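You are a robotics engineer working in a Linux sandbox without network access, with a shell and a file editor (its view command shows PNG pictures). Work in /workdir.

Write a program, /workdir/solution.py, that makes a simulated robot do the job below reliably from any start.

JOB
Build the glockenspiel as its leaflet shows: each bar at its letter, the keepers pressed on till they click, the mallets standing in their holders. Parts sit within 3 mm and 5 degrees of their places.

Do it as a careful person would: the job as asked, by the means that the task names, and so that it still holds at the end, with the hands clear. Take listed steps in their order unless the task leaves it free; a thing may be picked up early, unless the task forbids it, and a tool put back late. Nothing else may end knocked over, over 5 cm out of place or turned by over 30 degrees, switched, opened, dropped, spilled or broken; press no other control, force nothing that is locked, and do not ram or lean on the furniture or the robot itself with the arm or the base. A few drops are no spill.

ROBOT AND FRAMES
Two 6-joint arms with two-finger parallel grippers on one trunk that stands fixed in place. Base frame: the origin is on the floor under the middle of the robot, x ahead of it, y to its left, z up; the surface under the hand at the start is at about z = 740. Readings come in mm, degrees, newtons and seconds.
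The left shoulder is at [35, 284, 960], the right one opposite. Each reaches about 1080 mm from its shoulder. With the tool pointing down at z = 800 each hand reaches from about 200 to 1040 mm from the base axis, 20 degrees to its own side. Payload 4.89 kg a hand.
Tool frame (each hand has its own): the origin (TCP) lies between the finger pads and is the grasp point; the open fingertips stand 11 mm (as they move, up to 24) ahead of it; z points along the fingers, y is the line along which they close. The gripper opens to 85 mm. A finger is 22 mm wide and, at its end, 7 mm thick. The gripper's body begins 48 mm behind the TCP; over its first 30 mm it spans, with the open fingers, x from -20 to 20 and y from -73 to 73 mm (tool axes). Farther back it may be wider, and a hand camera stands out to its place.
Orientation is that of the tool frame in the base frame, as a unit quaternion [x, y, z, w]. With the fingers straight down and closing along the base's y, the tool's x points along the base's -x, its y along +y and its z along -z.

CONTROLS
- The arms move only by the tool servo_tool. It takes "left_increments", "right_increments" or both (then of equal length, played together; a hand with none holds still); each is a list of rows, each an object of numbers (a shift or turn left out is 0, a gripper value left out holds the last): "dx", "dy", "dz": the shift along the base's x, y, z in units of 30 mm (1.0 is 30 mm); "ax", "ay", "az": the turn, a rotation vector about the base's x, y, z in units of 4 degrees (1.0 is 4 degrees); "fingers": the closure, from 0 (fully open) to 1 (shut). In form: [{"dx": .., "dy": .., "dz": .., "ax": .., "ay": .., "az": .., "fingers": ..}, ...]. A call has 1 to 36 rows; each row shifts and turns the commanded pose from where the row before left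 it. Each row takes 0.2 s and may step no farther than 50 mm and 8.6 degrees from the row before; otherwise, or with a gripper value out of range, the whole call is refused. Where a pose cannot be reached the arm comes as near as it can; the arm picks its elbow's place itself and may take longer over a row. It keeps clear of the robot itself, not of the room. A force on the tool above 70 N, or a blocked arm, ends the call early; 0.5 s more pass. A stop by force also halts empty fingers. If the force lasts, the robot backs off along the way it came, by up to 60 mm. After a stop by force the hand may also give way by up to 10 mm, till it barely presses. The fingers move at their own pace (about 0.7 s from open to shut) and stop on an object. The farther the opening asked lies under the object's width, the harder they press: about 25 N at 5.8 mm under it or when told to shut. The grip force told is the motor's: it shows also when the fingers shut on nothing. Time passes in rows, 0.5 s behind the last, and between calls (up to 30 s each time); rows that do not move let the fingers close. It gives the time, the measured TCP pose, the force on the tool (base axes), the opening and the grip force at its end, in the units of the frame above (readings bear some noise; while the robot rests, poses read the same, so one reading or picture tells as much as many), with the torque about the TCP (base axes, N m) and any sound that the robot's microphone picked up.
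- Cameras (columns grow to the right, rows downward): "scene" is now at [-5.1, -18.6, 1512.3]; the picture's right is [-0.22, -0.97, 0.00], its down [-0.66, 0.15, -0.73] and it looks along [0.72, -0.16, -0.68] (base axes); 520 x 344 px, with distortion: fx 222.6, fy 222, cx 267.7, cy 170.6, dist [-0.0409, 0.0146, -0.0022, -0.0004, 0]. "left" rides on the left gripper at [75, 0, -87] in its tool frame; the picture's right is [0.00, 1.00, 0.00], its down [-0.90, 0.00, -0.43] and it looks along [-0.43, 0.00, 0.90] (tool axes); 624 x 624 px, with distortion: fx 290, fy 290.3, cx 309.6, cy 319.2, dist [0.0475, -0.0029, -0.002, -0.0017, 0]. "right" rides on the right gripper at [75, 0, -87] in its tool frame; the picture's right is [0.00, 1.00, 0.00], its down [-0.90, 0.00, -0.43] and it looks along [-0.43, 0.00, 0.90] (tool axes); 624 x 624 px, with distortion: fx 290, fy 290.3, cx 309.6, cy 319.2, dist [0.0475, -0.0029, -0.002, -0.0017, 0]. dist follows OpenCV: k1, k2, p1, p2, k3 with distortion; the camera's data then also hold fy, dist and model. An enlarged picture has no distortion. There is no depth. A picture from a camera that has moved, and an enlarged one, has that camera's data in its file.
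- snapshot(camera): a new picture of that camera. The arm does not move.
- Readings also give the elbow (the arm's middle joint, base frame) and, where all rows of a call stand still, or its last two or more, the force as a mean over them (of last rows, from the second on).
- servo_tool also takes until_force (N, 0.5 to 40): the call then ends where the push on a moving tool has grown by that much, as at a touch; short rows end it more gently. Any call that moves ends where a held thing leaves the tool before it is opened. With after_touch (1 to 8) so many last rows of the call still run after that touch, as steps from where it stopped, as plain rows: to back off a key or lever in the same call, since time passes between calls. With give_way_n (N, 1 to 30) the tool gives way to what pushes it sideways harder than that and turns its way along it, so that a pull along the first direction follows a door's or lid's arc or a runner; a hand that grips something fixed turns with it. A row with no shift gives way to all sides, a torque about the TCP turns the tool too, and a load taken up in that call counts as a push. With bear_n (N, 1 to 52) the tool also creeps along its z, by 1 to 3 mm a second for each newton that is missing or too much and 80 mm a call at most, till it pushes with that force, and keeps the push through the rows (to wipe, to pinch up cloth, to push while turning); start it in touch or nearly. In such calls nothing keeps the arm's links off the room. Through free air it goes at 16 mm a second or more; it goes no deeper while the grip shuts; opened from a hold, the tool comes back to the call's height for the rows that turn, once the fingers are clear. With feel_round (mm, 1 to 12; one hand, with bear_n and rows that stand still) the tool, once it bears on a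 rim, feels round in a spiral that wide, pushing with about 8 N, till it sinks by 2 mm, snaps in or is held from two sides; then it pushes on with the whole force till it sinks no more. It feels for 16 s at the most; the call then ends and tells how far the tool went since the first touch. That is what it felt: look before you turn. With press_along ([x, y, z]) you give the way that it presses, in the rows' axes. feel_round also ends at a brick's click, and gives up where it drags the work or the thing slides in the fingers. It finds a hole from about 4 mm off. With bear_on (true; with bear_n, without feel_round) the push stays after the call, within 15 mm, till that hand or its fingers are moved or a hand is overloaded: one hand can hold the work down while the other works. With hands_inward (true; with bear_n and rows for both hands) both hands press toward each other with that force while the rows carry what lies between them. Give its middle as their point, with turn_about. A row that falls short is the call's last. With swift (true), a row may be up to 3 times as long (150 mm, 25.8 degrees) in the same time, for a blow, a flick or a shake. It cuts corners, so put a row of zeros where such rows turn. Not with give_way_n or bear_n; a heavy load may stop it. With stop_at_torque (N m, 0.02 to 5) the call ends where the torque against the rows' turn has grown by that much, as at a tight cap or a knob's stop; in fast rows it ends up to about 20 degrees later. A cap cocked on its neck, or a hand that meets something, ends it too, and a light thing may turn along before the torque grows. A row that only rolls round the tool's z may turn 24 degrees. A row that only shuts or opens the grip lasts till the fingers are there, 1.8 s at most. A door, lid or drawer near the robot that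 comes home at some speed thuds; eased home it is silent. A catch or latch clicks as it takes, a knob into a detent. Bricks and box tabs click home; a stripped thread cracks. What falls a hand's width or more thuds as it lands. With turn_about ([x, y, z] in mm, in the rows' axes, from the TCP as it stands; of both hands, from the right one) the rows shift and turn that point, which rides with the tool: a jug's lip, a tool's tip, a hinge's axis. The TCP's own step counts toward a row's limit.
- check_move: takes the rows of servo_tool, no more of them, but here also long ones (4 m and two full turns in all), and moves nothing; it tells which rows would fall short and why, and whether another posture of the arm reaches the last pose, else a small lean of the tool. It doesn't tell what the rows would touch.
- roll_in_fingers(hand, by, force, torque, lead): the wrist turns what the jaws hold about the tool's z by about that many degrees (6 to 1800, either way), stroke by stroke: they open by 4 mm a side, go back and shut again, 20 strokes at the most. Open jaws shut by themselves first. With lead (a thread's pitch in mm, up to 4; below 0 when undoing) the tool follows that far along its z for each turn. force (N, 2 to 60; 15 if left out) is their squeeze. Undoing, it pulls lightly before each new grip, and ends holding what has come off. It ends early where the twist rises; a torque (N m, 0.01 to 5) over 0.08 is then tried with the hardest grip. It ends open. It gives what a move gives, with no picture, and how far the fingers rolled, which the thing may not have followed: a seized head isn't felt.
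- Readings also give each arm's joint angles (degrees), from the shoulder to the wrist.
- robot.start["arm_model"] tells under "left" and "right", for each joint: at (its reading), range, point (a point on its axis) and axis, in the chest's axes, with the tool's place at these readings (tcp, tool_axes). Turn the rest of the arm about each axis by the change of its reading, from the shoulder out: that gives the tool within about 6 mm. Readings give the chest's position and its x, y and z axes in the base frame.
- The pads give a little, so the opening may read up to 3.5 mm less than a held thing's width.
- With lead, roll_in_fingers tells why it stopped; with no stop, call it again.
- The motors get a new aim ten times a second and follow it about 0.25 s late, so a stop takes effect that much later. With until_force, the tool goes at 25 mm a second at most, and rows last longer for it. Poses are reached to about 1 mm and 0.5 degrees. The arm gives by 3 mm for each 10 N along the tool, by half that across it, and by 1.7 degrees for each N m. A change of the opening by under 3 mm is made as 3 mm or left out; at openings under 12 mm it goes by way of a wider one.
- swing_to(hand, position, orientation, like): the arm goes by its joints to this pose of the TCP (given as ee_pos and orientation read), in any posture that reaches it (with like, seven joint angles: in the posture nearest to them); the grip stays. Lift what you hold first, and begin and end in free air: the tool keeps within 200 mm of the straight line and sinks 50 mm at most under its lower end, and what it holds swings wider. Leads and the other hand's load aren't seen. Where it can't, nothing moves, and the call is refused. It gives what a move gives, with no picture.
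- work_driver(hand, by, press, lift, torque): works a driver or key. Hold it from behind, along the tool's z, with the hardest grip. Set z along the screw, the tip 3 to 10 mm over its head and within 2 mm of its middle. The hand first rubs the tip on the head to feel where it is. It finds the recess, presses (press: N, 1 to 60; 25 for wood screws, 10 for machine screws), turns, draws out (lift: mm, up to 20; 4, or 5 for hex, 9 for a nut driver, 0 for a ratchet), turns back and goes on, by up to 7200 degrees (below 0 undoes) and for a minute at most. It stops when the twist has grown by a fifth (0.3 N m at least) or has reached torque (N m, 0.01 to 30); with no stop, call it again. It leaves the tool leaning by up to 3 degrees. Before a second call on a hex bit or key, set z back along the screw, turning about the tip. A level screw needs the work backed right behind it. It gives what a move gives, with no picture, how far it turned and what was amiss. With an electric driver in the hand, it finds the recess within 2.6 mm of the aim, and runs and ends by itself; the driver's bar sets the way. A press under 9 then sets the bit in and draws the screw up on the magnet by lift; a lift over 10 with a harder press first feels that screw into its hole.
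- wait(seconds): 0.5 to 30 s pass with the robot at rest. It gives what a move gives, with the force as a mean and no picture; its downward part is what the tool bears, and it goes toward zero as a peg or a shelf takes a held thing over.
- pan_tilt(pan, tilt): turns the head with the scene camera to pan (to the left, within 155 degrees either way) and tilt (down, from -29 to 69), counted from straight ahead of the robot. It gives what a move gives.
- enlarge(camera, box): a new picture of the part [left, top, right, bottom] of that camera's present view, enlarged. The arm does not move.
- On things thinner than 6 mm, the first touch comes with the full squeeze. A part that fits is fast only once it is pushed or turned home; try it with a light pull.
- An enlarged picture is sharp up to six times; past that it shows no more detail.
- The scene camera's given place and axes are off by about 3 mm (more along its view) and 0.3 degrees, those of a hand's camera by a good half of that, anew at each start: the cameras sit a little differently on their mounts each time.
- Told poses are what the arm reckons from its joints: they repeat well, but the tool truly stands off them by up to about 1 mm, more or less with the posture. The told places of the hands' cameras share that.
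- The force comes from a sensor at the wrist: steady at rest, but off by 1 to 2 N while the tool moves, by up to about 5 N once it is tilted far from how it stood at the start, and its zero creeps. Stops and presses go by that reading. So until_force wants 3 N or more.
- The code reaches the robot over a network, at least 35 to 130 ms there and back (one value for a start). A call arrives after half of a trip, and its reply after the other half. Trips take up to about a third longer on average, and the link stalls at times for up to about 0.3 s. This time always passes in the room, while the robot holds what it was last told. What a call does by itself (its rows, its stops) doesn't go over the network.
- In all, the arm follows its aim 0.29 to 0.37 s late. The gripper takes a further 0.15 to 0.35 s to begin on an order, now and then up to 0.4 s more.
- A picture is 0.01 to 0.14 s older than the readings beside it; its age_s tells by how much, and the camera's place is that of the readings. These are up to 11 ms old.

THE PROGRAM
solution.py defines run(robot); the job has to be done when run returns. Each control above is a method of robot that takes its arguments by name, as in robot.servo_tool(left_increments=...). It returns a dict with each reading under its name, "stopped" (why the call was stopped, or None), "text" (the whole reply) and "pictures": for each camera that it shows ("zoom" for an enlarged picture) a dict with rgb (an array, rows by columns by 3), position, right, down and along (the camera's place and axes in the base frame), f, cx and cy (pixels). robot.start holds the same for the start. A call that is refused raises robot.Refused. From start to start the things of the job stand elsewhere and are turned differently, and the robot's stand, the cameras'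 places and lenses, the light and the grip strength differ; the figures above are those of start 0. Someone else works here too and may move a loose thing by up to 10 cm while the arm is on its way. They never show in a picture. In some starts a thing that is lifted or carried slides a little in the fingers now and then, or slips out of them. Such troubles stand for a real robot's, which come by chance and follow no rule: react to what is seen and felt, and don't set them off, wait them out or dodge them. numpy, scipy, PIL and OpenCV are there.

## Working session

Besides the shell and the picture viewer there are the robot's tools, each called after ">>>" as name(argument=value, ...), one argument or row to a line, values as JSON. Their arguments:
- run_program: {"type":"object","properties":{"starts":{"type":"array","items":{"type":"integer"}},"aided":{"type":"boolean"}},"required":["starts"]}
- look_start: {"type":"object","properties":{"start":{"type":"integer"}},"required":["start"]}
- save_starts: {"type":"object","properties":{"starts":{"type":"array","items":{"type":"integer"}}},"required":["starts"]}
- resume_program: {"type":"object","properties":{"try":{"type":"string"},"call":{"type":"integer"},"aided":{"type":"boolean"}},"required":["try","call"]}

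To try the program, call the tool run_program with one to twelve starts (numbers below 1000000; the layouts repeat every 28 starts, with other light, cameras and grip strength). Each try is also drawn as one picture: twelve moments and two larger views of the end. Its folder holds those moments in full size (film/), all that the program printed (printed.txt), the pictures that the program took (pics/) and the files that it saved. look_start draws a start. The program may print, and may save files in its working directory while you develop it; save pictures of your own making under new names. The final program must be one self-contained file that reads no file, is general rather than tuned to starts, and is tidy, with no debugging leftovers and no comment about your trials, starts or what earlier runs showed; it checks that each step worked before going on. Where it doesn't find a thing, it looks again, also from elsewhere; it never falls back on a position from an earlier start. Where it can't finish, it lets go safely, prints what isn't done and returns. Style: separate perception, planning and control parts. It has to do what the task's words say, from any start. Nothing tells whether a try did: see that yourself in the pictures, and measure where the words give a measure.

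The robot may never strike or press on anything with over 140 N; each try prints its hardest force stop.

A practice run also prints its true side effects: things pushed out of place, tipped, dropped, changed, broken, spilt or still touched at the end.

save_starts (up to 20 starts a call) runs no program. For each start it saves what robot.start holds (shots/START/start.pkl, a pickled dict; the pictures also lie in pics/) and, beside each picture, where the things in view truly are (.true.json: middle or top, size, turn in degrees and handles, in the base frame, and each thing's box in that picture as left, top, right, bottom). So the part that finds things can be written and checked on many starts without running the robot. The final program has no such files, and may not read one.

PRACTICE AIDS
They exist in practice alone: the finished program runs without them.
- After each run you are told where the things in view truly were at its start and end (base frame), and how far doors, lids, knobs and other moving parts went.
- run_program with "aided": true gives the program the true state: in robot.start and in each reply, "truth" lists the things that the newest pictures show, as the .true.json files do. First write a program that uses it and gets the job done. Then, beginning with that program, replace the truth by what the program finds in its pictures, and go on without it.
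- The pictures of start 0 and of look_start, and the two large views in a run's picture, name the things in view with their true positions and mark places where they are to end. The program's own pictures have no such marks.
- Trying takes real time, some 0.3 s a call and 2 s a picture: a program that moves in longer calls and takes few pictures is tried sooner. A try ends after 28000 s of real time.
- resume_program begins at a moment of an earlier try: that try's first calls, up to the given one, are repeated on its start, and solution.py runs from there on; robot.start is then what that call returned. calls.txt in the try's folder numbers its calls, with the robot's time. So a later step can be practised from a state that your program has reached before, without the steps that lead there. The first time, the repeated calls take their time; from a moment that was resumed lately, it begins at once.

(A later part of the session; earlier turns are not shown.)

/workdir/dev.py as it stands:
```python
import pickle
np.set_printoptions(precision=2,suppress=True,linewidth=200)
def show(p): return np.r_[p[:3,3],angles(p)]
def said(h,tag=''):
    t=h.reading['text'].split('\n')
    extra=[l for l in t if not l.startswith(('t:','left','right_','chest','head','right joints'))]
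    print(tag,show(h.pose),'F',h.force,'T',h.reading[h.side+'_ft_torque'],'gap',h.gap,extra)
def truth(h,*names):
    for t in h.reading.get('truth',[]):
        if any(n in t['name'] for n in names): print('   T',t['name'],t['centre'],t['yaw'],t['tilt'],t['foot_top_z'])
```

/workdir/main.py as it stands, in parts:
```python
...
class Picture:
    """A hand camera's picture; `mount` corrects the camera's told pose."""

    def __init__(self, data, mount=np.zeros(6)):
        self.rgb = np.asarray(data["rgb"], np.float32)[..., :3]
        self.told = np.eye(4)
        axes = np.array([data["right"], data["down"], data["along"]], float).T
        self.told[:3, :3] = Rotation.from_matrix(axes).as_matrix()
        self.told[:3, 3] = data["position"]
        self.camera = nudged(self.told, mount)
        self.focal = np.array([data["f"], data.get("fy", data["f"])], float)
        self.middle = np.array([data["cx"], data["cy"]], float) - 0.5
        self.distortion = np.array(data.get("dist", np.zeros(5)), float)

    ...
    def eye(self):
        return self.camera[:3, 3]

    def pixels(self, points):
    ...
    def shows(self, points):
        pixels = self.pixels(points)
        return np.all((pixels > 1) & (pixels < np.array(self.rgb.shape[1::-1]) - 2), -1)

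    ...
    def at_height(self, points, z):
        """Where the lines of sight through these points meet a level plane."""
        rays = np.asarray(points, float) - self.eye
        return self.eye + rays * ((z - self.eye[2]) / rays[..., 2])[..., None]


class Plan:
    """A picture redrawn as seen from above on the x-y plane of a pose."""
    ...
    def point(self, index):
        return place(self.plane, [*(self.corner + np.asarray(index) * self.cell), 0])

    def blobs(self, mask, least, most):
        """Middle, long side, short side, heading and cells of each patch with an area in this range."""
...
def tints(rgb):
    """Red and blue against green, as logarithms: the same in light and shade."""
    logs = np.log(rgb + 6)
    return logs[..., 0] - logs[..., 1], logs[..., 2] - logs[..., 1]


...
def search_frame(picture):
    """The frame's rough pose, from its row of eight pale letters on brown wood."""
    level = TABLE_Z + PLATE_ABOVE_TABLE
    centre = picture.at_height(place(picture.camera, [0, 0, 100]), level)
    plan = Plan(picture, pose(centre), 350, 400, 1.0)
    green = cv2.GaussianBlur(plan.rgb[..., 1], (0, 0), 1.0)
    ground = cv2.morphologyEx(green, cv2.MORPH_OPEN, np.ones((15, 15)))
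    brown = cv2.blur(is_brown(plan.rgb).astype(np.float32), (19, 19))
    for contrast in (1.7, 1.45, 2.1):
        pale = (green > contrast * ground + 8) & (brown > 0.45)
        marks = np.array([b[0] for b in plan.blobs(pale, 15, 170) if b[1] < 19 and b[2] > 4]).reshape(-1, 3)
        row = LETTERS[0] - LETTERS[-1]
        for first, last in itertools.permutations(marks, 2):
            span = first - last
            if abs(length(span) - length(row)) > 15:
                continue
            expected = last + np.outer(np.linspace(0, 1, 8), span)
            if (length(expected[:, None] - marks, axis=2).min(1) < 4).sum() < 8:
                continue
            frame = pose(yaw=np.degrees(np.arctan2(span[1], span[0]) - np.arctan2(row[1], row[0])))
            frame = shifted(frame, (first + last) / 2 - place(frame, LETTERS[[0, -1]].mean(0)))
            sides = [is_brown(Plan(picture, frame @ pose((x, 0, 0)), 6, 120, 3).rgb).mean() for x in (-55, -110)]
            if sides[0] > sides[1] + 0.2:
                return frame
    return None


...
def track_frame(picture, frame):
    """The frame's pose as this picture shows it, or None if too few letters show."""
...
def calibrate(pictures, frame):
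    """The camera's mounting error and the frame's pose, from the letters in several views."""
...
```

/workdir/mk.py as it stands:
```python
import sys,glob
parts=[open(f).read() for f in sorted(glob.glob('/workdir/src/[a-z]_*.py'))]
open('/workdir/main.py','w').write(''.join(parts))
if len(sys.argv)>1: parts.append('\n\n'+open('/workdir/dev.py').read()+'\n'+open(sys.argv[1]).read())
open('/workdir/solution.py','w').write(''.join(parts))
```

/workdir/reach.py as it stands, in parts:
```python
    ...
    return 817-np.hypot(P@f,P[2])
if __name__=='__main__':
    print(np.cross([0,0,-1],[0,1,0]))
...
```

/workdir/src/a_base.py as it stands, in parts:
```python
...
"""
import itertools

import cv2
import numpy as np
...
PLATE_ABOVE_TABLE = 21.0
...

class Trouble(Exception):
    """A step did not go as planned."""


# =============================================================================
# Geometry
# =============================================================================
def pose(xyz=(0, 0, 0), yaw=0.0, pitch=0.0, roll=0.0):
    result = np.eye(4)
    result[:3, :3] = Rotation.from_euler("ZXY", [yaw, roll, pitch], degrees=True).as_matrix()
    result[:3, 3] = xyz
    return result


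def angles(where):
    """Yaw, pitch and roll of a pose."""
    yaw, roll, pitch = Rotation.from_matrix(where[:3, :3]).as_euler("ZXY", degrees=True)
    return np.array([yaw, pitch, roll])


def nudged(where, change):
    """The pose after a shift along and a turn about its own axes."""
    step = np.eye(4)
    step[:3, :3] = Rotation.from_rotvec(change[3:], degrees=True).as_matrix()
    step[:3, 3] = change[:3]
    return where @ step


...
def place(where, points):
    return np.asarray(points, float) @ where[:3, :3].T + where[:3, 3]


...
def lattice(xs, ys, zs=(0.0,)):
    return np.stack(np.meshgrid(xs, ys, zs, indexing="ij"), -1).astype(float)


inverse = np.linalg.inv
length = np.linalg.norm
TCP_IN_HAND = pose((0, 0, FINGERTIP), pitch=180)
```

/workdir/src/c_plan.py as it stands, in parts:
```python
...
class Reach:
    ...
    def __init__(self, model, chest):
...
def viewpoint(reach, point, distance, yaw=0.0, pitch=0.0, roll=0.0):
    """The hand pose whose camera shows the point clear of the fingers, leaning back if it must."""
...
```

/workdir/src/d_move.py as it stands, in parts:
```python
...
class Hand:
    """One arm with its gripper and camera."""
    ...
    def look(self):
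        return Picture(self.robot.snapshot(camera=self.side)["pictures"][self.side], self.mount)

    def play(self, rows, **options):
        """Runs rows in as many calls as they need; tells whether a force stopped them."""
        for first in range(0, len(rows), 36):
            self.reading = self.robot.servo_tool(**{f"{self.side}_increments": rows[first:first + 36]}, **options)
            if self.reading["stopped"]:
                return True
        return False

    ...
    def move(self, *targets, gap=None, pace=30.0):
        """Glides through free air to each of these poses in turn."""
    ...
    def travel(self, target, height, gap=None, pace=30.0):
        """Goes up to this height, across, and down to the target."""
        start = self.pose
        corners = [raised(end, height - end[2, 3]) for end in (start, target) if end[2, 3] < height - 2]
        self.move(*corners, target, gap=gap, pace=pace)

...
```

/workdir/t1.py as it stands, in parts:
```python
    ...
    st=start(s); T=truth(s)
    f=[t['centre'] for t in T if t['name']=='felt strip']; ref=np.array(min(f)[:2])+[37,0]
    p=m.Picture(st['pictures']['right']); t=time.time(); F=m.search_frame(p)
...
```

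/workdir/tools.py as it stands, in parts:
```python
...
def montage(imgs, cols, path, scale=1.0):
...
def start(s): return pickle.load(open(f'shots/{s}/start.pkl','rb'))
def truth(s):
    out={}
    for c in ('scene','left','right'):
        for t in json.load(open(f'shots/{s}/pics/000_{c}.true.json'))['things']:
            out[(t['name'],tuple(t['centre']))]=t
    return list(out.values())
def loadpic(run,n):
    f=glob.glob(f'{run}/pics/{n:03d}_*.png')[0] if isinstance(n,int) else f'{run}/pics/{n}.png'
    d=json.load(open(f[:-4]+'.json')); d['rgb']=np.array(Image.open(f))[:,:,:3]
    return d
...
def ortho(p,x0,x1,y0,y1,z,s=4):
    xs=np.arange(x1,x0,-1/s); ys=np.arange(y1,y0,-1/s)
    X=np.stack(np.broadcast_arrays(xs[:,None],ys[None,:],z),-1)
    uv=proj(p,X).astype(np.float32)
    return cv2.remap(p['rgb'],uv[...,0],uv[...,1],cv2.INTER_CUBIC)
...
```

View /workdir/v/a.png

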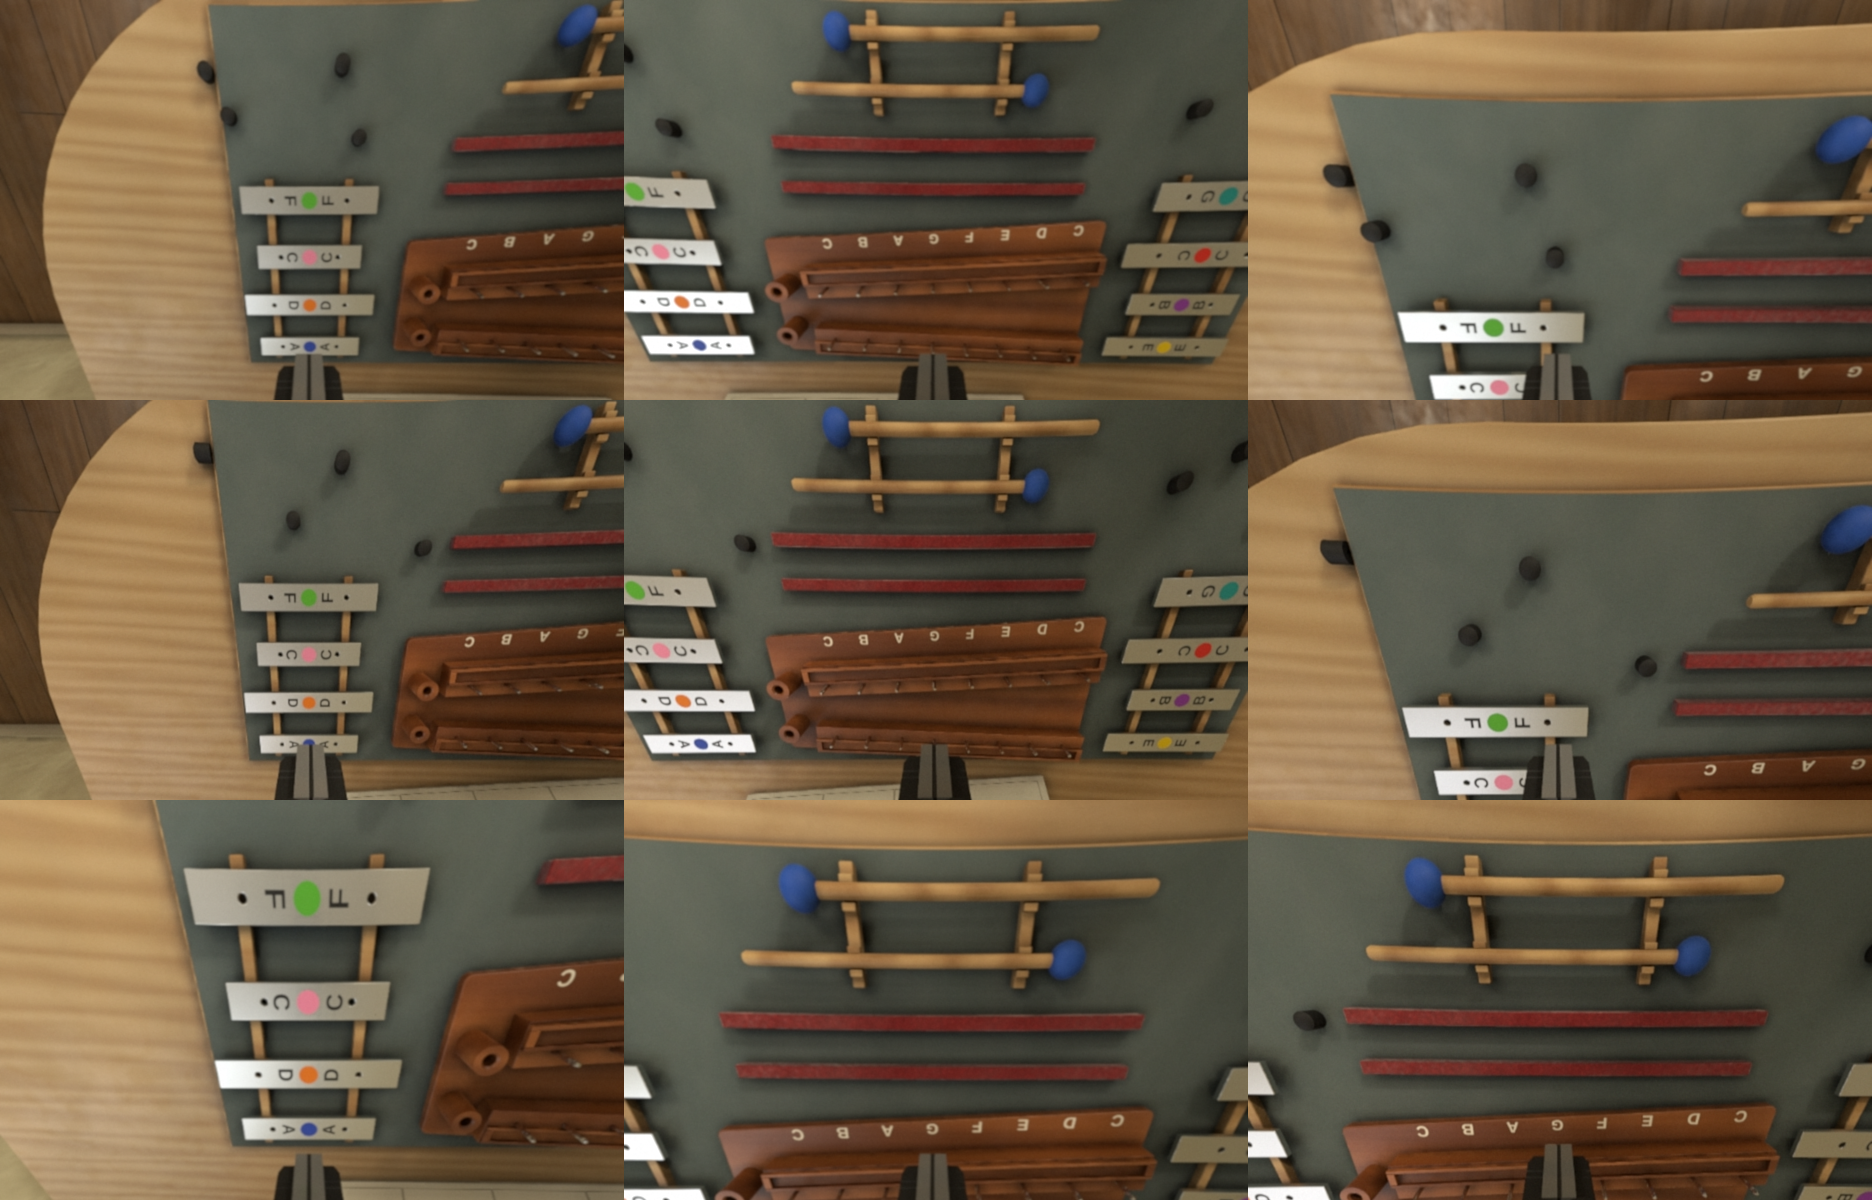

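```bash
cd /workdir; python3 - <<'EOF'
from tools import *
ims=[]
for s in range(28):
    st=start(s); T=truth(s)
    f=[t['centre'] for t in T if t['name']=='felt strip']; ref=np.array(min(f)[:2])+[37,0]
    a=ortho(st['pictures']['left'],ref[0]-170,ref[0]+10,ref[1]+110,ref[1]+410,753,0.75)
    b=ortho(st['pictures']['right'],ref[0]-170,ref[0]+10,ref[1]-410,ref[1]-110,753,0.75)
    o=np.hstack([a,np.zeros((a.shape[0],4,3),np.uint8),b,np.full((a.shape[0],8,3),255,np.uint8)]); o=(255*(o/255.)**0.75).astype(np.uint8); cv2.putText(o,str(s),(2,130),0,0.6,(0,0,255),2)
    ims.append(o)
montage(ims,4,'v/a.png',1)
EOF
```

```text
(no output)
```

View /workdir/v/a.png

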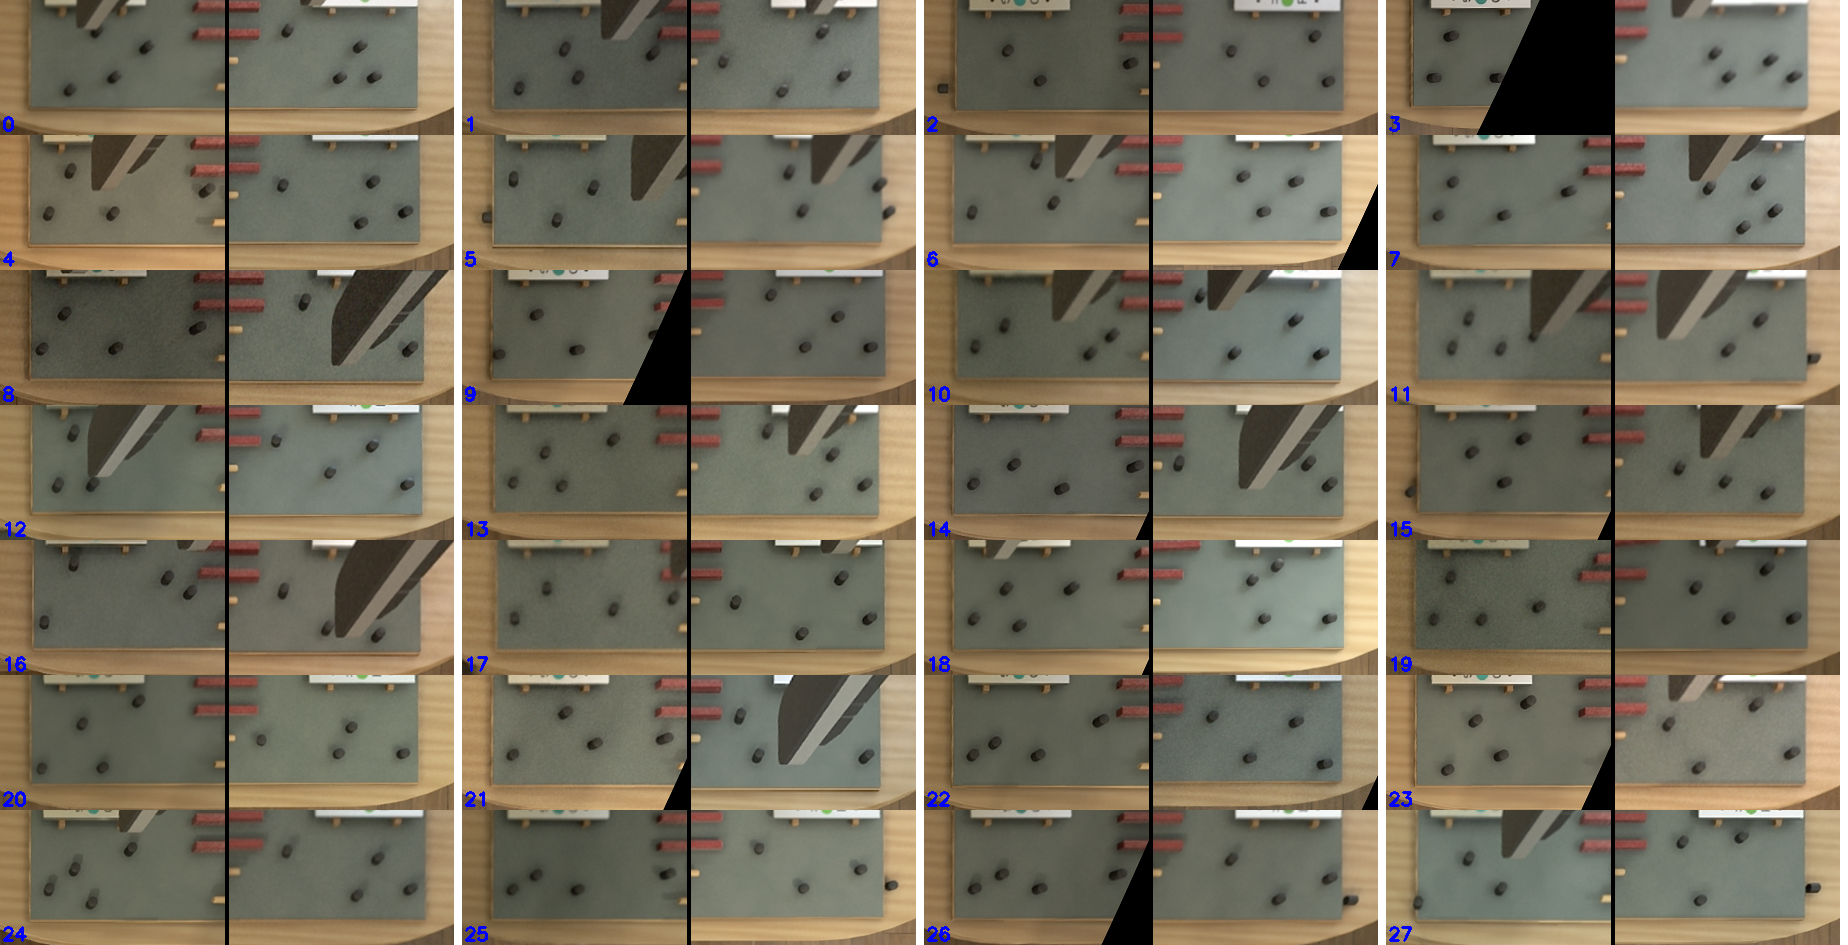

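```bash
cd /workdir; cat > e3.py <<'EOF'
def run(robot):
    h=Hand(robot,'right'); log=[]
    def zoom(pt,half=52):
        p=h.look(); u,v=p.pixels(pt)
        log.append(p.rgb.astype(np.uint8)[int(v)-half:int(v)+half,int(u)-half:int(u)+half])
        log.append(robot.enlarge(camera='right',box=[int(u)-half,int(v)-half,int(u)+half,int(v)+half])['pictures']['zoom']['rgb'])
    K=np.array([711,-592,746.])
    h.move(viewpoint(h.reach,K,170,0,0),gap=0); zoom(K)
    h.move(viewpoint(h.reach,K,170,90,-35)); zoom(K)
    h.move(viewpoint(h.reach,K,190,0,-10),viewpoint(h.reach,K,190,-90,-30)); zoom(K)
    K=np.array([780,-391,755.])
    h.travel(viewpoint(h.reach,K,170,0,0),900); zoom(K)
    pickle.dump(log,open('log.pkl','wb'))
    frame=pose((940,-196.1,760.2))
    mid=place(frame,(-80,-40,0))
    h.move(viewpoint(h.reach,mid,210)); f0=track_frame(h.look(),frame)
    spot=pose(place(frame,(-88,-60,7)))
    h.travel(spot,860)
    for f in (8,16,26):
        h.play([{'dx':0.5/30}]*36,until_force=f); said(h,'push')
    h.move(spot); h.move(viewpoint(h.reach,mid,210)); print(show(track_frame(h.look(),f0))-show(f0))
EOF
python3 mk.py e3.py
```

```text
(no output)
```

>>> run_program(
  starts=[11],
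  aided=true,
)

```text
start 11: the program crashed; ended at 60 s after 22 calls; force stops 0; side effects: none; picture: runs/014_start11/film.png
truly, at the start (base frame, mm): felt strip middle [813.0, -214.0, 753.0], turned -90.0 degrees; mallet middle [702.0, -193.0, 761.0], turned 0.0 degrees; felt strip middle [776.0, -214.0, 753.0], turned -90.0 degrees; mallet middle [737.0, -225.0, 761.0], turned -180.0 degrees; low c note bar middle [879.0, 73.0, 758.0], turned 0.0 degrees; d note bar middle [936.0, -501.0, 758.0], turned 0.0 degrees; e note bar middle [993.0, 73.0, 758.0], turned 0.0 degrees; f note bar middle [822.0, -501.0, 758.0], turned 0.0 degrees; g note bar middle [822.0, 73.0, 758.0], turned 0.0 degrees; a note bar middle [993.0, -501.0, 758.0], turned 0.0 degrees; b note bar middle [936.0, 73.0, 758.0], turned 0.0 degrees; high c note bar middle [879.0, -501.0, 758.0], turned 0.0 degrees; rubber keeper middle [737.0, -1.0, 755.0], turned 32.0 degrees; rubber keeper middle [718.0, 44.0, 755.0], turned -90.0 degrees; rubber keeper middle [718.0, -472.0, 755.0], turned -90.0 degrees; rubber keeper middle [758.0, 87.0, 755.0], turned -90.0 degrees
truly, at the end (base frame, mm): felt strip middle [813.0, -214.0, 753.0], turned -90.0 degrees; mallet middle [703.0, -193.0, 761.0], turned 0.0 degrees; felt strip middle [776.0, -214.0, 753.0], turned -90.0 degrees; mallet middle [738.0, -225.0, 761.0], turned -180.0 degrees; low c note bar middle [879.0, 73.0, 758.0], turned 0.0 degrees; d note bar middle [936.0, -501.0, 758.0], turned 0.0 degrees; e note bar middle [993.0, 73.0, 758.0], turned 0.0 degrees; f note bar middle [822.0, -501.0, 758.0], turned 0.0 degrees; g note bar middle [822.0, 73.0, 758.0], turned 0.0 degrees; a note bar middle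 [993.0, -501.0, 758.0], turned 0.0 degrees; b note bar middle [936.0, 73.0, 758.0], turned 0.0 degrees; high c note bar middle [879.0, -501.0, 758.0], turned 0.0 degrees; rubber keeper middle [737.0, -1.0, 755.0], turned 32.0 degrees; rubber keeper middle [780.0, -391.0, 755.0], turned 127.0 degrees; rubber keeper middle [718.0, 44.0, 755.0], turned -90.0 degrees; rubber keeper middle [758.0, 87.0, 755.0], turned -90.0 degrees
push [ 870.25 -256.55  767.5    -0.11   -0.11    0.11] F [-0.8  0.3  0.1] T [-0.04, -0.11, -0.01] gap 0.0 []
push [ 886.71 -256.05  768.5    -0.11    0.23    0.11] F [-7.2 -0.3  2.2] T [0.0, -0.04, 0.02] gap 0.0 []
push [ 903.81 -255.95  769.     -0.11    0.23    0.11] F [-7.5 -0.2  2.9] T [-0.04, -0.02, 0.01] gap 0.0 []
Traceback (most recent call last):
  File "solution.py", line 433, in run
    h.move(spot); h.move(viewpoint(h.reach,mid,210)); print(show(track_frame(h.look(),f0))-show(f0))
                                                            ~~~~^^^^^^^^^^^^^^^^^^^^^^^^^^
  File "solution.py", line 404, in show
    def show(p): return np.r_[p[:3,3],angles(p)]
                              ~^^^^^^
TypeError: 'NoneType' object is not subscriptable
```

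```bash
cd /workdir; python3 - <<'EOF'
from tools import *
L=pickle.load(open('runs/014_start11/log.pkl','rb'))
ims=[cv2.resize((255*(np.asarray(i)/255.)**0.55).astype(np.uint8),(420,420),interpolation=cv2.INTER_CUBIC) for i in L]
montage(ims[0::2]+ims[1::2],4,'v/a.png',1)
EOF
```

```text
(no output)
```

View /workdir/v/a.png

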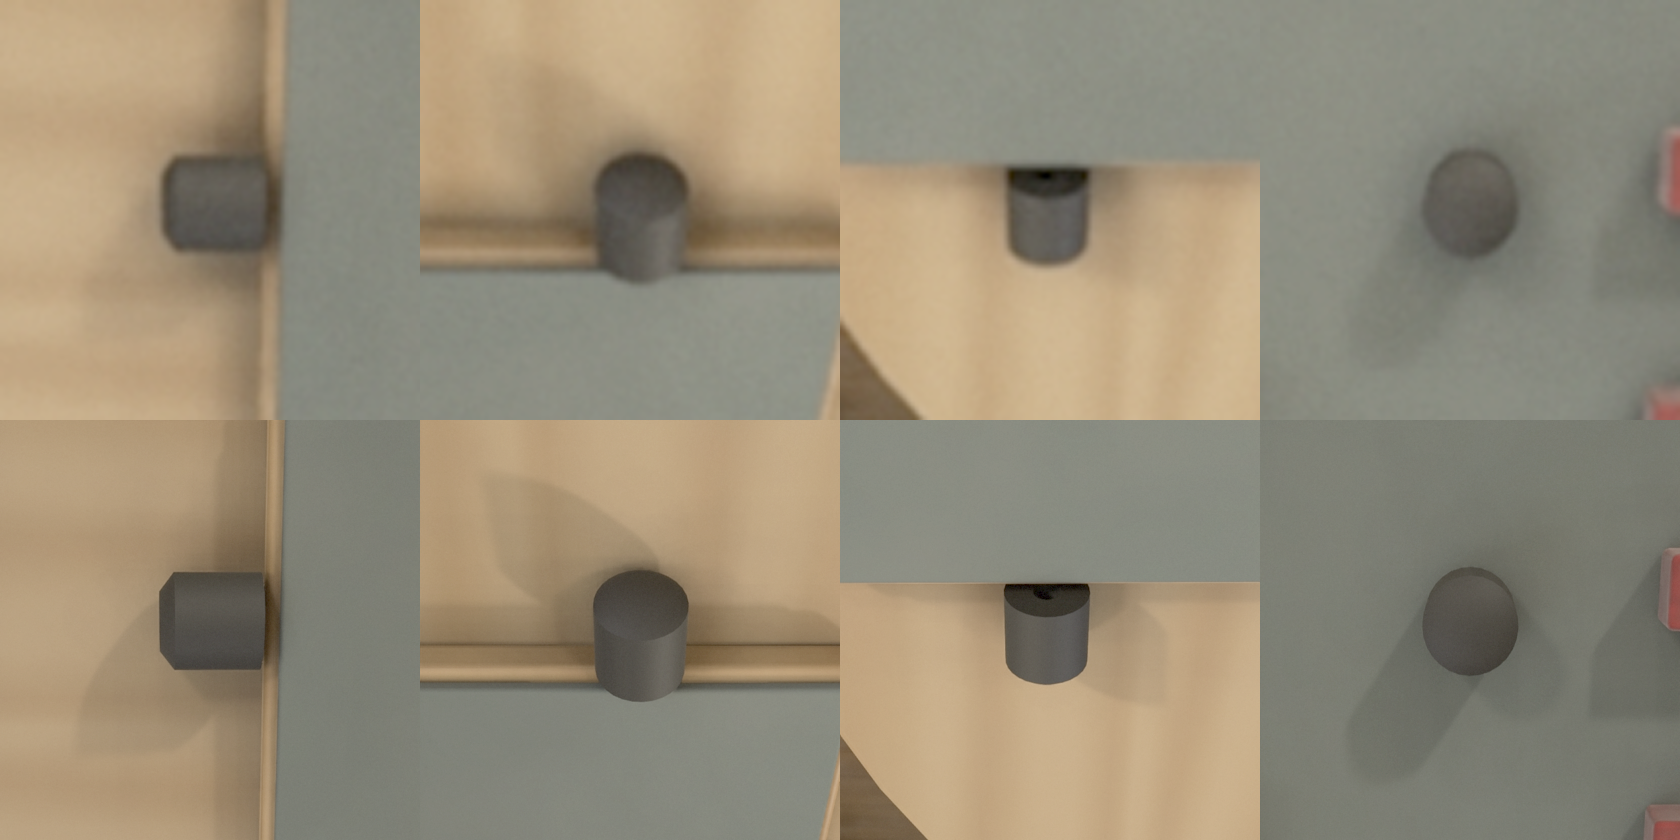

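```bash
cd /workdir; python3 - <<'EOF'
s=open('src/a_base.py').read()
a=s.index('# ====='); b=s.index('class Trouble'); c=s.index('# =====',b)
head,kit,geo=s[:a],s[a:b],s[c:]
open('src/a_base.py','w').write(head.rstrip('\n').replace('import itertools\n','import itertools\nfrom dataclasses import dataclass\n')+'\n\n\nclass Trouble(Exception):\n    """A step did not go as planned."""\n\n\n'+geo.replace('TCP_IN_HAND = pose((0, 0, FINGERTIP), pitch=180)\n',''))
EOF
git init -q . 2>/dev/null; mv src/d_move.py src/f_move.py; mv src/c_plan.py src/e_plan.py; mv src/b_see.py src/c_see.py
cat > src/b_kit.py <<'EOF'


def box(half_x, half_y, half_z):
    return lattice((-half_x, half_x), (-half_y, half_y), (-half_z, half_z)).reshape(-1, 3)


def ring(radius, z, x=0.0):
    turn = np.linspace(0, 2 * np.pi, 48, endpoint=False)
    return np.stack([x + radius * np.cos(turn), radius * np.sin(turn), np.full(48, z)], 1)


# =============================================================================
# The robot's hand
# =============================================================================
FINGERTIP = 23.6
FULL_GAP = 85.0
SERVO_SHIFT, SERVO_TURN = 1.0, 0.5
TCP_IN_HAND = pose((0, 0, FINGERTIP), pitch=180)


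# =============================================================================
# The kit. The frame's origin lies on its plate amid the pins; its x points
# away from the letters and its y towards the low C. Felts and bars lie along
# their own x; keepers and mallets stand along their own z.
# =============================================================================
@dataclass(frozen=True, eq=False)
class Kind:
    """A sort of part: `solids` are convex point sets, `marks` flat figures on it."""
    family: str
    name: str
    width: float
    solids: tuple
    marks: tuple = ()


NOTES = ("low C", "D", "E", "F", "G", "A", "B", "high C")
DOT_HUES = np.array([2, 24, 48, 105, 175, 228, 295, 342])
BAR_LENGTHS = 160 * 2 ** (-np.array([0, 2, 4, 5, 7, 9, 11, 12]) / 24)
HOLE_OFFSETS = 0.276 * BAR_LENGTHS
STATIONS = 133.0 - 38.0 * np.arange(8)
LETTERS = np.array([[-88.74, 133.78, 0], [-86.60, 95.68, 0], [-84.54, 57.91, 0],
                    [-81.59, 20.08, 0], [-80.55, -18.48, 0], [-78.73, -56.61, 0],
                    [-76.23, -94.31, 0], [-74.15, -132.09, 0]])
ROUGH_PLATE_HEIGHT = 761.0
TABLE_Z, MAT_Z, RACK_Z, CHANNEL_Z, FELT_Z, HOLDER_Z, PIN_Z = -21.0, -13.0, -5.0, 19.0, 29.0, 30.0, 43.0

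FELT = Kind("felt", "felt strip", 10, (box(150, 5, 5),))
BARS = tuple(Kind("bar", f"{note} bar", 25, (box(span / 2, 12.5, 2.5),),
                  (ring(8, 2.5), ring(2.5, 2.5, -hole), ring(2.5, 2.5, hole), box(span / 2, 12.5, 0) + [0, 0, 2.5]))
             for note, span, hole in zip(NOTES, BAR_LENGTHS, HOLE_OFFSETS))
KEEPER = Kind("keeper", "keeper", 13, (np.vstack([ring(6.5, -7), ring(6.5, 5), ring(4.5, 7)]),))
MALLET = Kind("mallet", "mallet", 8,
              (np.vstack([ring(11 * np.cos(a), 11 * np.sin(a)) for a in np.radians(np.arange(-85, 90, 10))]),
               np.vstack([ring(4, -11), ring(4, -206), ring(3, -207)])))


@dataclass(eq=False)
class Part:
    """A part as it was seen; `support` is the share of its outline that the picture bears out."""
    kind: Kind
    pose: np.ndarray
    support: float = 1.0

    @property
    def middle(self):
        return self.pose[:3, 3]
EOF
python3 - <<'EOF'
s=open('/workdir/src/c_see.py').read()
s=s.replace('''    def __init__(self, data, mount=np.zeros(6)):
        self.rgb = np.asarray(data["rgb"], np.float32)[..., :3]
''','''    def __init__(self, data, mount=np.zeros(6), gains=np.ones(3)):
        self.rgb = (np.asarray(data["rgb"])[..., :3] * gains).astype(np.float32)
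''').replace('''`mount` corrects the camera's told pose."""''','''`mount` corrects its told pose and `gains` its colours."""''').replace('TABLE_Z + PLATE_ABOVE_TABLE','ROUGH_PLATE_HEIGHT')
s=s.replace('''    level = ROUGH_PLATE_HEIGHT
    centre = picture.at_height(place(picture.camera, [0, 0, 100]), level)
''','''    centre = picture.at_height(place(picture.camera, [0, 0, 100]), ROUGH_PLATE_HEIGHT)
''')
open('/workdir/src/c_see.py','w').write(s)
EOF
cat > src/d_find.py <<'EOF'


MAT_GREY = 70.0


def colour_gains(picture, frame):
    """Gains that make the mat in front of the frame a plain grey."""
    plan = Plan(picture, frame @ pose((-150, 0, MAT_Z)), 50, 150, 2.0)
    red, _ = tints(plan.rgb)
    return MAT_GREY / np.median(plan.rgb[plan.seen & (red < np.percentile(red[plan.seen], 50))], axis=0)


def outline(picture, kind, where):
    """Points along the part's outline in its own axes, with the outline's direction at each."""
    points, directions = [], []
    for cloud in kind.solids + kind.marks:
        local = place(inverse(picture.camera) @ where, cloud)
        flat = local[:, :2] / np.maximum(local[:, 2:], 5)
        corners = cloud[cv2.convexHull(flat.astype(np.float32) * 1000, returnPoints=False)[:, 0]]
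        corners = np.vstack([corners, corners[:1]])
        sides = np.diff(corners, axis=0)
        along = np.r_[0, np.cumsum(length(sides, axis=1))]
        count = int(np.clip(along[-1] / 1.2, 16, 110))
        stops = (np.arange(count) + 0.5) * along[-1] / count
        side = np.searchsorted(along, stops) - 1
        direction = sides[side] / length(sides[side], axis=1, keepdims=True)
        points.append(corners[side] + direction * (stops - along[side])[:, None])
        directions.append(direction)
    return np.vstack(points), np.vstack(directions)


def nearest_edges(picture, points, directions, reach):
    """For each point, the edge across its direction: pixel, normal, pixels per mm, and strength."""
    pixels = picture.pixels(points)
    tangents = picture.pixels(points + 0.1 * directions) - pixels
    tangents /= np.maximum(length(tangents, axis=1, keepdims=True), 1e-9)
    normals = tangents[:, ::-1] * [1, -1]
    scale = picture.focal[0] / np.maximum(place(inverse(picture.camera), points)[:, 2], 5)
    step = np.maximum(reach * scale / 16, 0.3)
    offsets = np.arange(-20, 21)
    across = pixels[:, None] + normals[:, None] * (step[:, None] * offsets)[..., None]
    profile = sum(cv2.remap(picture.rgb, (across + aside * tangents[:, None]).astype(np.float32), None,
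                            cv2.INTER_LINEAR) for aside in (-1.5, 0, 1.5)) / 3
    slope = length(ndimage.gaussian_filter1d(profile, 1.5, axis=1, order=1), axis=2)
    contrast = slope * 4 / (ndimage.gaussian_filter1d(length(profile, axis=2), 3, axis=1) + 15)
    peaks = (slope >= np.roll(slope, 1, 1)) & (slope >= np.roll(slope, -1, 1)) & (np.abs(offsets) < 18)
    best = np.argmax(np.sqrt(contrast) * peaks * np.exp(-0.5 * (offsets / 11) ** 2), axis=1).clip(1, 39)
    index = np.arange(len(points))
    before, at, after = (slope[index, best + k] for k in (-1, 0, 1))
    offset = offsets[best] + np.clip(0.5 * (after - before) / np.maximum(2 * at - before - after, 1e-6), -0.5, 0.5)
    strength = np.clip(contrast[index, best] / 0.15, 0, 1) * picture.shows(points)
    return pixels + normals * (offset * step)[:, None], normals, scale, strength


def fit_part(picture, kind, guess, spread, reach=4.0):
    """Moves the part's outline onto the picture's edges; `spread` says how far off the guess may be."""
    change, spread = np.zeros(6), np.asarray(spread, float)
    for reach in np.geomspace(reach, 0.6, 6):
        where = nudged(guess, change)
        points, directions = outline(picture, kind, where)
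        edges, normals, scale, strength = nearest_edges(picture, place(where, points),
                                                        directions @ where[:3, :3].T, reach)

        def misses(trial):
            return np.sum((picture.pixels(place(nudged(guess, trial), points)) - edges) * normals, 1) / scale

        slopes = np.stack([misses(change + 0.01 * axis) - misses(change) for axis in np.eye(6)], 1) / 0.01
        tolerance = max(0.25 * reach, 0.4 / np.median(scale))
        for _ in range(4):
            miss = misses(change)
            weight = strength / (tolerance ** 2 + miss ** 2) / 2
            change = change - np.linalg.solve(slopes.T * weight @ slopes + np.diag(spread ** -2),
                                              slopes.T @ (weight * miss) + change / spread ** 2)
    on_edge = strength * np.exp(-0.5 * (misses(change) / tolerance) ** 2)
    return Part(kind, nudged(guess, change), on_edge.mean())


def best_fit(picture, kind, guesses, spread, reach=4.0):
    return max((fit_part(picture, kind, guess, spread, reach) for guess in guesses), key=lambda part: part.support)


def strip_heading(picture, middle, radii, half_width):
    """The direction in which a strip of this width runs from the point."""
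    headings = np.arange(0, 360, 1.0)
    grid = lattice(radii, np.array([-1, 1]).repeat(2) * half_width + [-2.5, 2, -2, 2.5]).reshape(-1, 3)
    colours = picture.colours(np.stack([place(pose(middle, heading), grid) for heading in headings]))
    logs = np.log(colours + 10).reshape(len(headings), -1, 4, 3)
    edges = np.minimum(length(logs[:, :, 0] - logs[:, :, 1], axis=2), length(logs[:, :, 2] - logs[:, :, 3], axis=2))
    return headings[np.argmax(ndimage.gaussian_filter1d(np.minimum(edges, 0.8).mean(1), 1, mode="wrap"))]


def find_felts(picture, plan, plate):
    red, blue = tints(plan.rgb)
    for middle, long, short, heading, _ in plan.blobs((red > 0.6) & (red + blue > 0.7), 1200, 9000):
        if long > 230 and short < 25:
            guesses = [pose(picture.at_height(middle, plate + z + 5), heading) for z in (MAT_Z, CHANNEL_Z)]
            yield best_fit(picture, FELT, guesses, (8, 3, 8, 3, 3, 2), 6.0)


def find_bars(picture, plan, plate):
    red, blue = tints(plan.rgb)
    dots = []
    for strength in (0.75, 0.5, 0.3, 0.18):
        for middle, long, short, _, cells in plan.blobs(np.hypot(red, blue) > strength, 120, 420):
            if long < 1.35 * short and len(cells[0]) * plan.cell ** 2 > 0.95 * long * short \
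                    and all(length(middle - dot) > 10 for dot, _ in dots):
                dots.append((middle, np.median(plan.rgb[cells], axis=0)))
    for middle, colour in dots:
        hue = cv2.cvtColor(np.float32([[colour]]), cv2.COLOR_RGB2HSV)[0, 0, 0]
        off = np.abs((DOT_HUES - hue + 180) % 360 - 180)
        heading = strip_heading(picture, middle, np.arange(-52, 53, 4), 12.5)
        guesses = [pose(picture.at_height(middle, plate + z + 5) - [0, 0, 2.5], heading)
                   for z in (RACK_Z, MAT_Z, FELT_Z)]
        fits = [best_fit(picture, BARS[note], guesses, (3, 3, 8, 2, 4, 3)) for note in np.flatnonzero(off < off.min() + 12)]
        yield max(fits, key=lambda part: part.support)


def find_keepers(picture, plan, plate):
    bright = cv2.GaussianBlur(plan.rgb.max(2), (0, 0), 0.7 / plan.cell)
    ground = cv2.morphologyEx(bright, cv2.MORPH_CLOSE, np.ones((int(24 / plan.cell),) * 2))
    dark = (bright < 0.68 * ground) & (bright < 0.9 * MAT_GREY) & (np.hypot(*tints(plan.rgb)) < 0.45)
    dark = cv2.morphologyEx(dark.astype(np.uint8), cv2.MORPH_OPEN, np.ones((int(6 / plan.cell),) * 2)) > 0
    for middle, long, short, _, _ in plan.blobs(dark, 75, 480):
        if long < 32 and short > 8:
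            yield Part(KEEPER, pose(picture.at_height(middle, plate + MAT_Z + 7)))


def find_mallets(picture, plan, plate):
    red, blue = tints(plan.rgb)
    for middle, long, short, _, _ in plan.blobs((blue > 0.4) & (red < 0.1), 290, 1000):
        if long < 1.8 * short:
            ball = picture.at_height(middle, plate + MAT_Z + 13)
            heading = strip_heading(picture, ball, np.arange(20, 195, 4), 4) + 180
            yield best_fit(picture, MALLET, [pose(ball, heading, pitch) for pitch in (90, 88)], (6, 3, 3, 2, 3, 0.01))


FINDERS = {"felt": find_felts, "bar": find_bars, "keeper": find_keepers, "mallet": find_mallets}


def find_parts(picture, frame, families=tuple(FINDERS)):
    """The parts of these families that the picture shows on or around the board."""
    plate = frame[2, 3]
    centre = picture.at_height(place(picture.camera, [0, 0, 100]), plate - 3)
    half = min(length(centre - picture.eye) * picture.rgb.shape[1] / picture.focal[0], 480)
    plan = Plan(picture, pose(centre), half, half, max(half / 480, 0.3))
    local = place(inverse(frame), plan.points)
    plan.seen &= (local[..., 0] > -330) & (local[..., 0] < 135) & (np.abs(local[..., 1]) < 520)
    return [part for family in families for part in FINDERS[family](picture, plan, plate) if part.support > 0.35]
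EOF
python3 mk.py; cat > t2.py <<'EOF'
from tools import *
import main as m, time,sys
def draw(p,parts,s=1):
    im=cv2.resize(np.clip(p.rgb,0,255).astype(np.uint8),None,fx=s,fy=s,interpolation=cv2.INTER_CUBIC)
    for q in parts:
        pts,_=m.outline(p,q.kind,q.pose)
        for u in (p.pixels(m.place(q.pose,pts))+.5)*s-.5: cv2.circle(im,(int(round(u[0])),int(round(u[1]))),0,(0,255,0),-1)
        u=(p.pixels(q.middle)*s).astype(int); cv2.putText(im,'%s %.2f'%(q.kind.name[:6],q.support),(int(u[0])+5,int(u[1])-12),0,0.4,(255,255,0),1)
    return im
if __name__=='__main__':
  ims=[]
  for run in ('011_start8','013_start5','013_start18'):
    cal=None
    fs=sorted(glob.glob(f'runs/{run}/pics/*right.png'))
    P=[loadpic('runs/'+run,os.path.basename(f)[:-4]) for f in fs]
    fr=m.search_frame(m.Picture(P[1])); n=8 if run.startswith('011') else 7
    mount,fr=m.calibrate([m.Picture(p) for p in P[2:n]],fr); g=m.colour_gains(m.Picture(P[1],mount),fr); print(run,g)
    for d in P[n:n+2]+P[n+3:n+5]:
        p=m.Picture(d,mount,g); t=time.time(); parts=m.find_parts(p,fr); print('  %.2f s'%(time.time()-t))
        for q in parts:
            if q.kind.family!='keeper' and run.startswith('011'): print('     ',q.kind.name,q.middle,m.angles(q.pose),round(q.support,2))
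        ims.append(draw(p,parts)[:420])
  montage(ims,4,'v/a.png',0.8)
EOF
python3 t2.py
```

```text
011_start8 [1.83 1.73 2.11]
  0.62 s
      F bar [ 822.95 -352.58  757.81] [89.91 -0.28  0.1 ] 0.89
      D bar [ 937.36 -352.77  757.38] [90.03 -0.29  1.95] 0.77
      high C bar [ 880.34 -352.66  757.57] [89.84 -0.12 -0.06] 0.73
      mallet [ 703.37 -141.77  759.93] [-154.64   90.49   -0.  ] 0.37
  1.20 s
      felt strip [777.41 -65.34 750.96] [89.97 -0.34  2.37] 0.86
      felt strip [814.74 -63.12 752.11] [89.62  1.66 -1.47] 0.84
      F bar [ 823.22 -353.04  757.49] [-90.18  -0.03   2.22] 0.68
      G bar [824.49 224.71 755.74] [-89.92   1.35   2.25] 0.55
      low C bar [884.09 229.93 750.  ] [90.4  -2.01 -4.71] 0.56
      B bar [938.31 222.22 758.  ] [-90.31   0.09   1.32] 0.7
      A bar [ 996.   -354.77  755.81] [90.16  0.21  0.23] 0.75
      E bar [995.42 222.41 757.83] [-90.19  -0.11   1.17] 0.68
      high C bar [ 881.32 -355.15  755.09] [89.82  0.36 -0.56] 0.77
      D bar [ 938.45 -354.84  755.66] [89.78  0.18  0.24] 0.72
      mallet [ 702.69 -143.22  756.21] [-90.49  91.97  -0.01] 0.83
      mallet [738.75  22.21 759.29] [89.96 90.54  0.  ] 0.78
  0.53 s
      F bar [ 823.15 -352.43  758.04] [89.87 -0.28  0.15] 0.91
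      D bar [ 937.58 -352.54  758.21] [89.97 -0.21 -0.4 ] 0.84
      A bar [ 994.62 -352.59  758.42] [-89.96   0.02  -0.44] 0.81
      high C bar [ 880.51 -352.51  757.81] [90.05 -0.35 -3.34] 0.77
  0.86 s
      felt strip [777.43 -64.48 751.65] [89.87  0.57  0.08] 0.83
      felt strip [814.72 -66.79 751.74] [90.09 -0.71 -2.34] 0.81
      B bar [938.86 223.38 757.61] [90.36 -0.89 -1.08] 0.45
      E bar [1002.52  230.49  751.98] [91.84 -1.93 -2.38] 0.57
      A bar [ 995.83 -355.11  757.01] [89.65  0.33 -0.11] 0.58
      mallet [ 703.46 -142.71  760.44] [-90.13  90.3    0.  ] 0.8
      mallet [738.71  21.81 760.27] [89.95 90.29  0.  ] 0.81
013_start5 [1.15 1.12 1.3 ]
  0.55 s
  1.31 s
  0.51 s
  0.66 s
013_start18 [1.08 1.   1.17]
  0.67 s
  1.16 s
  0.53 s
  0.90 s
```

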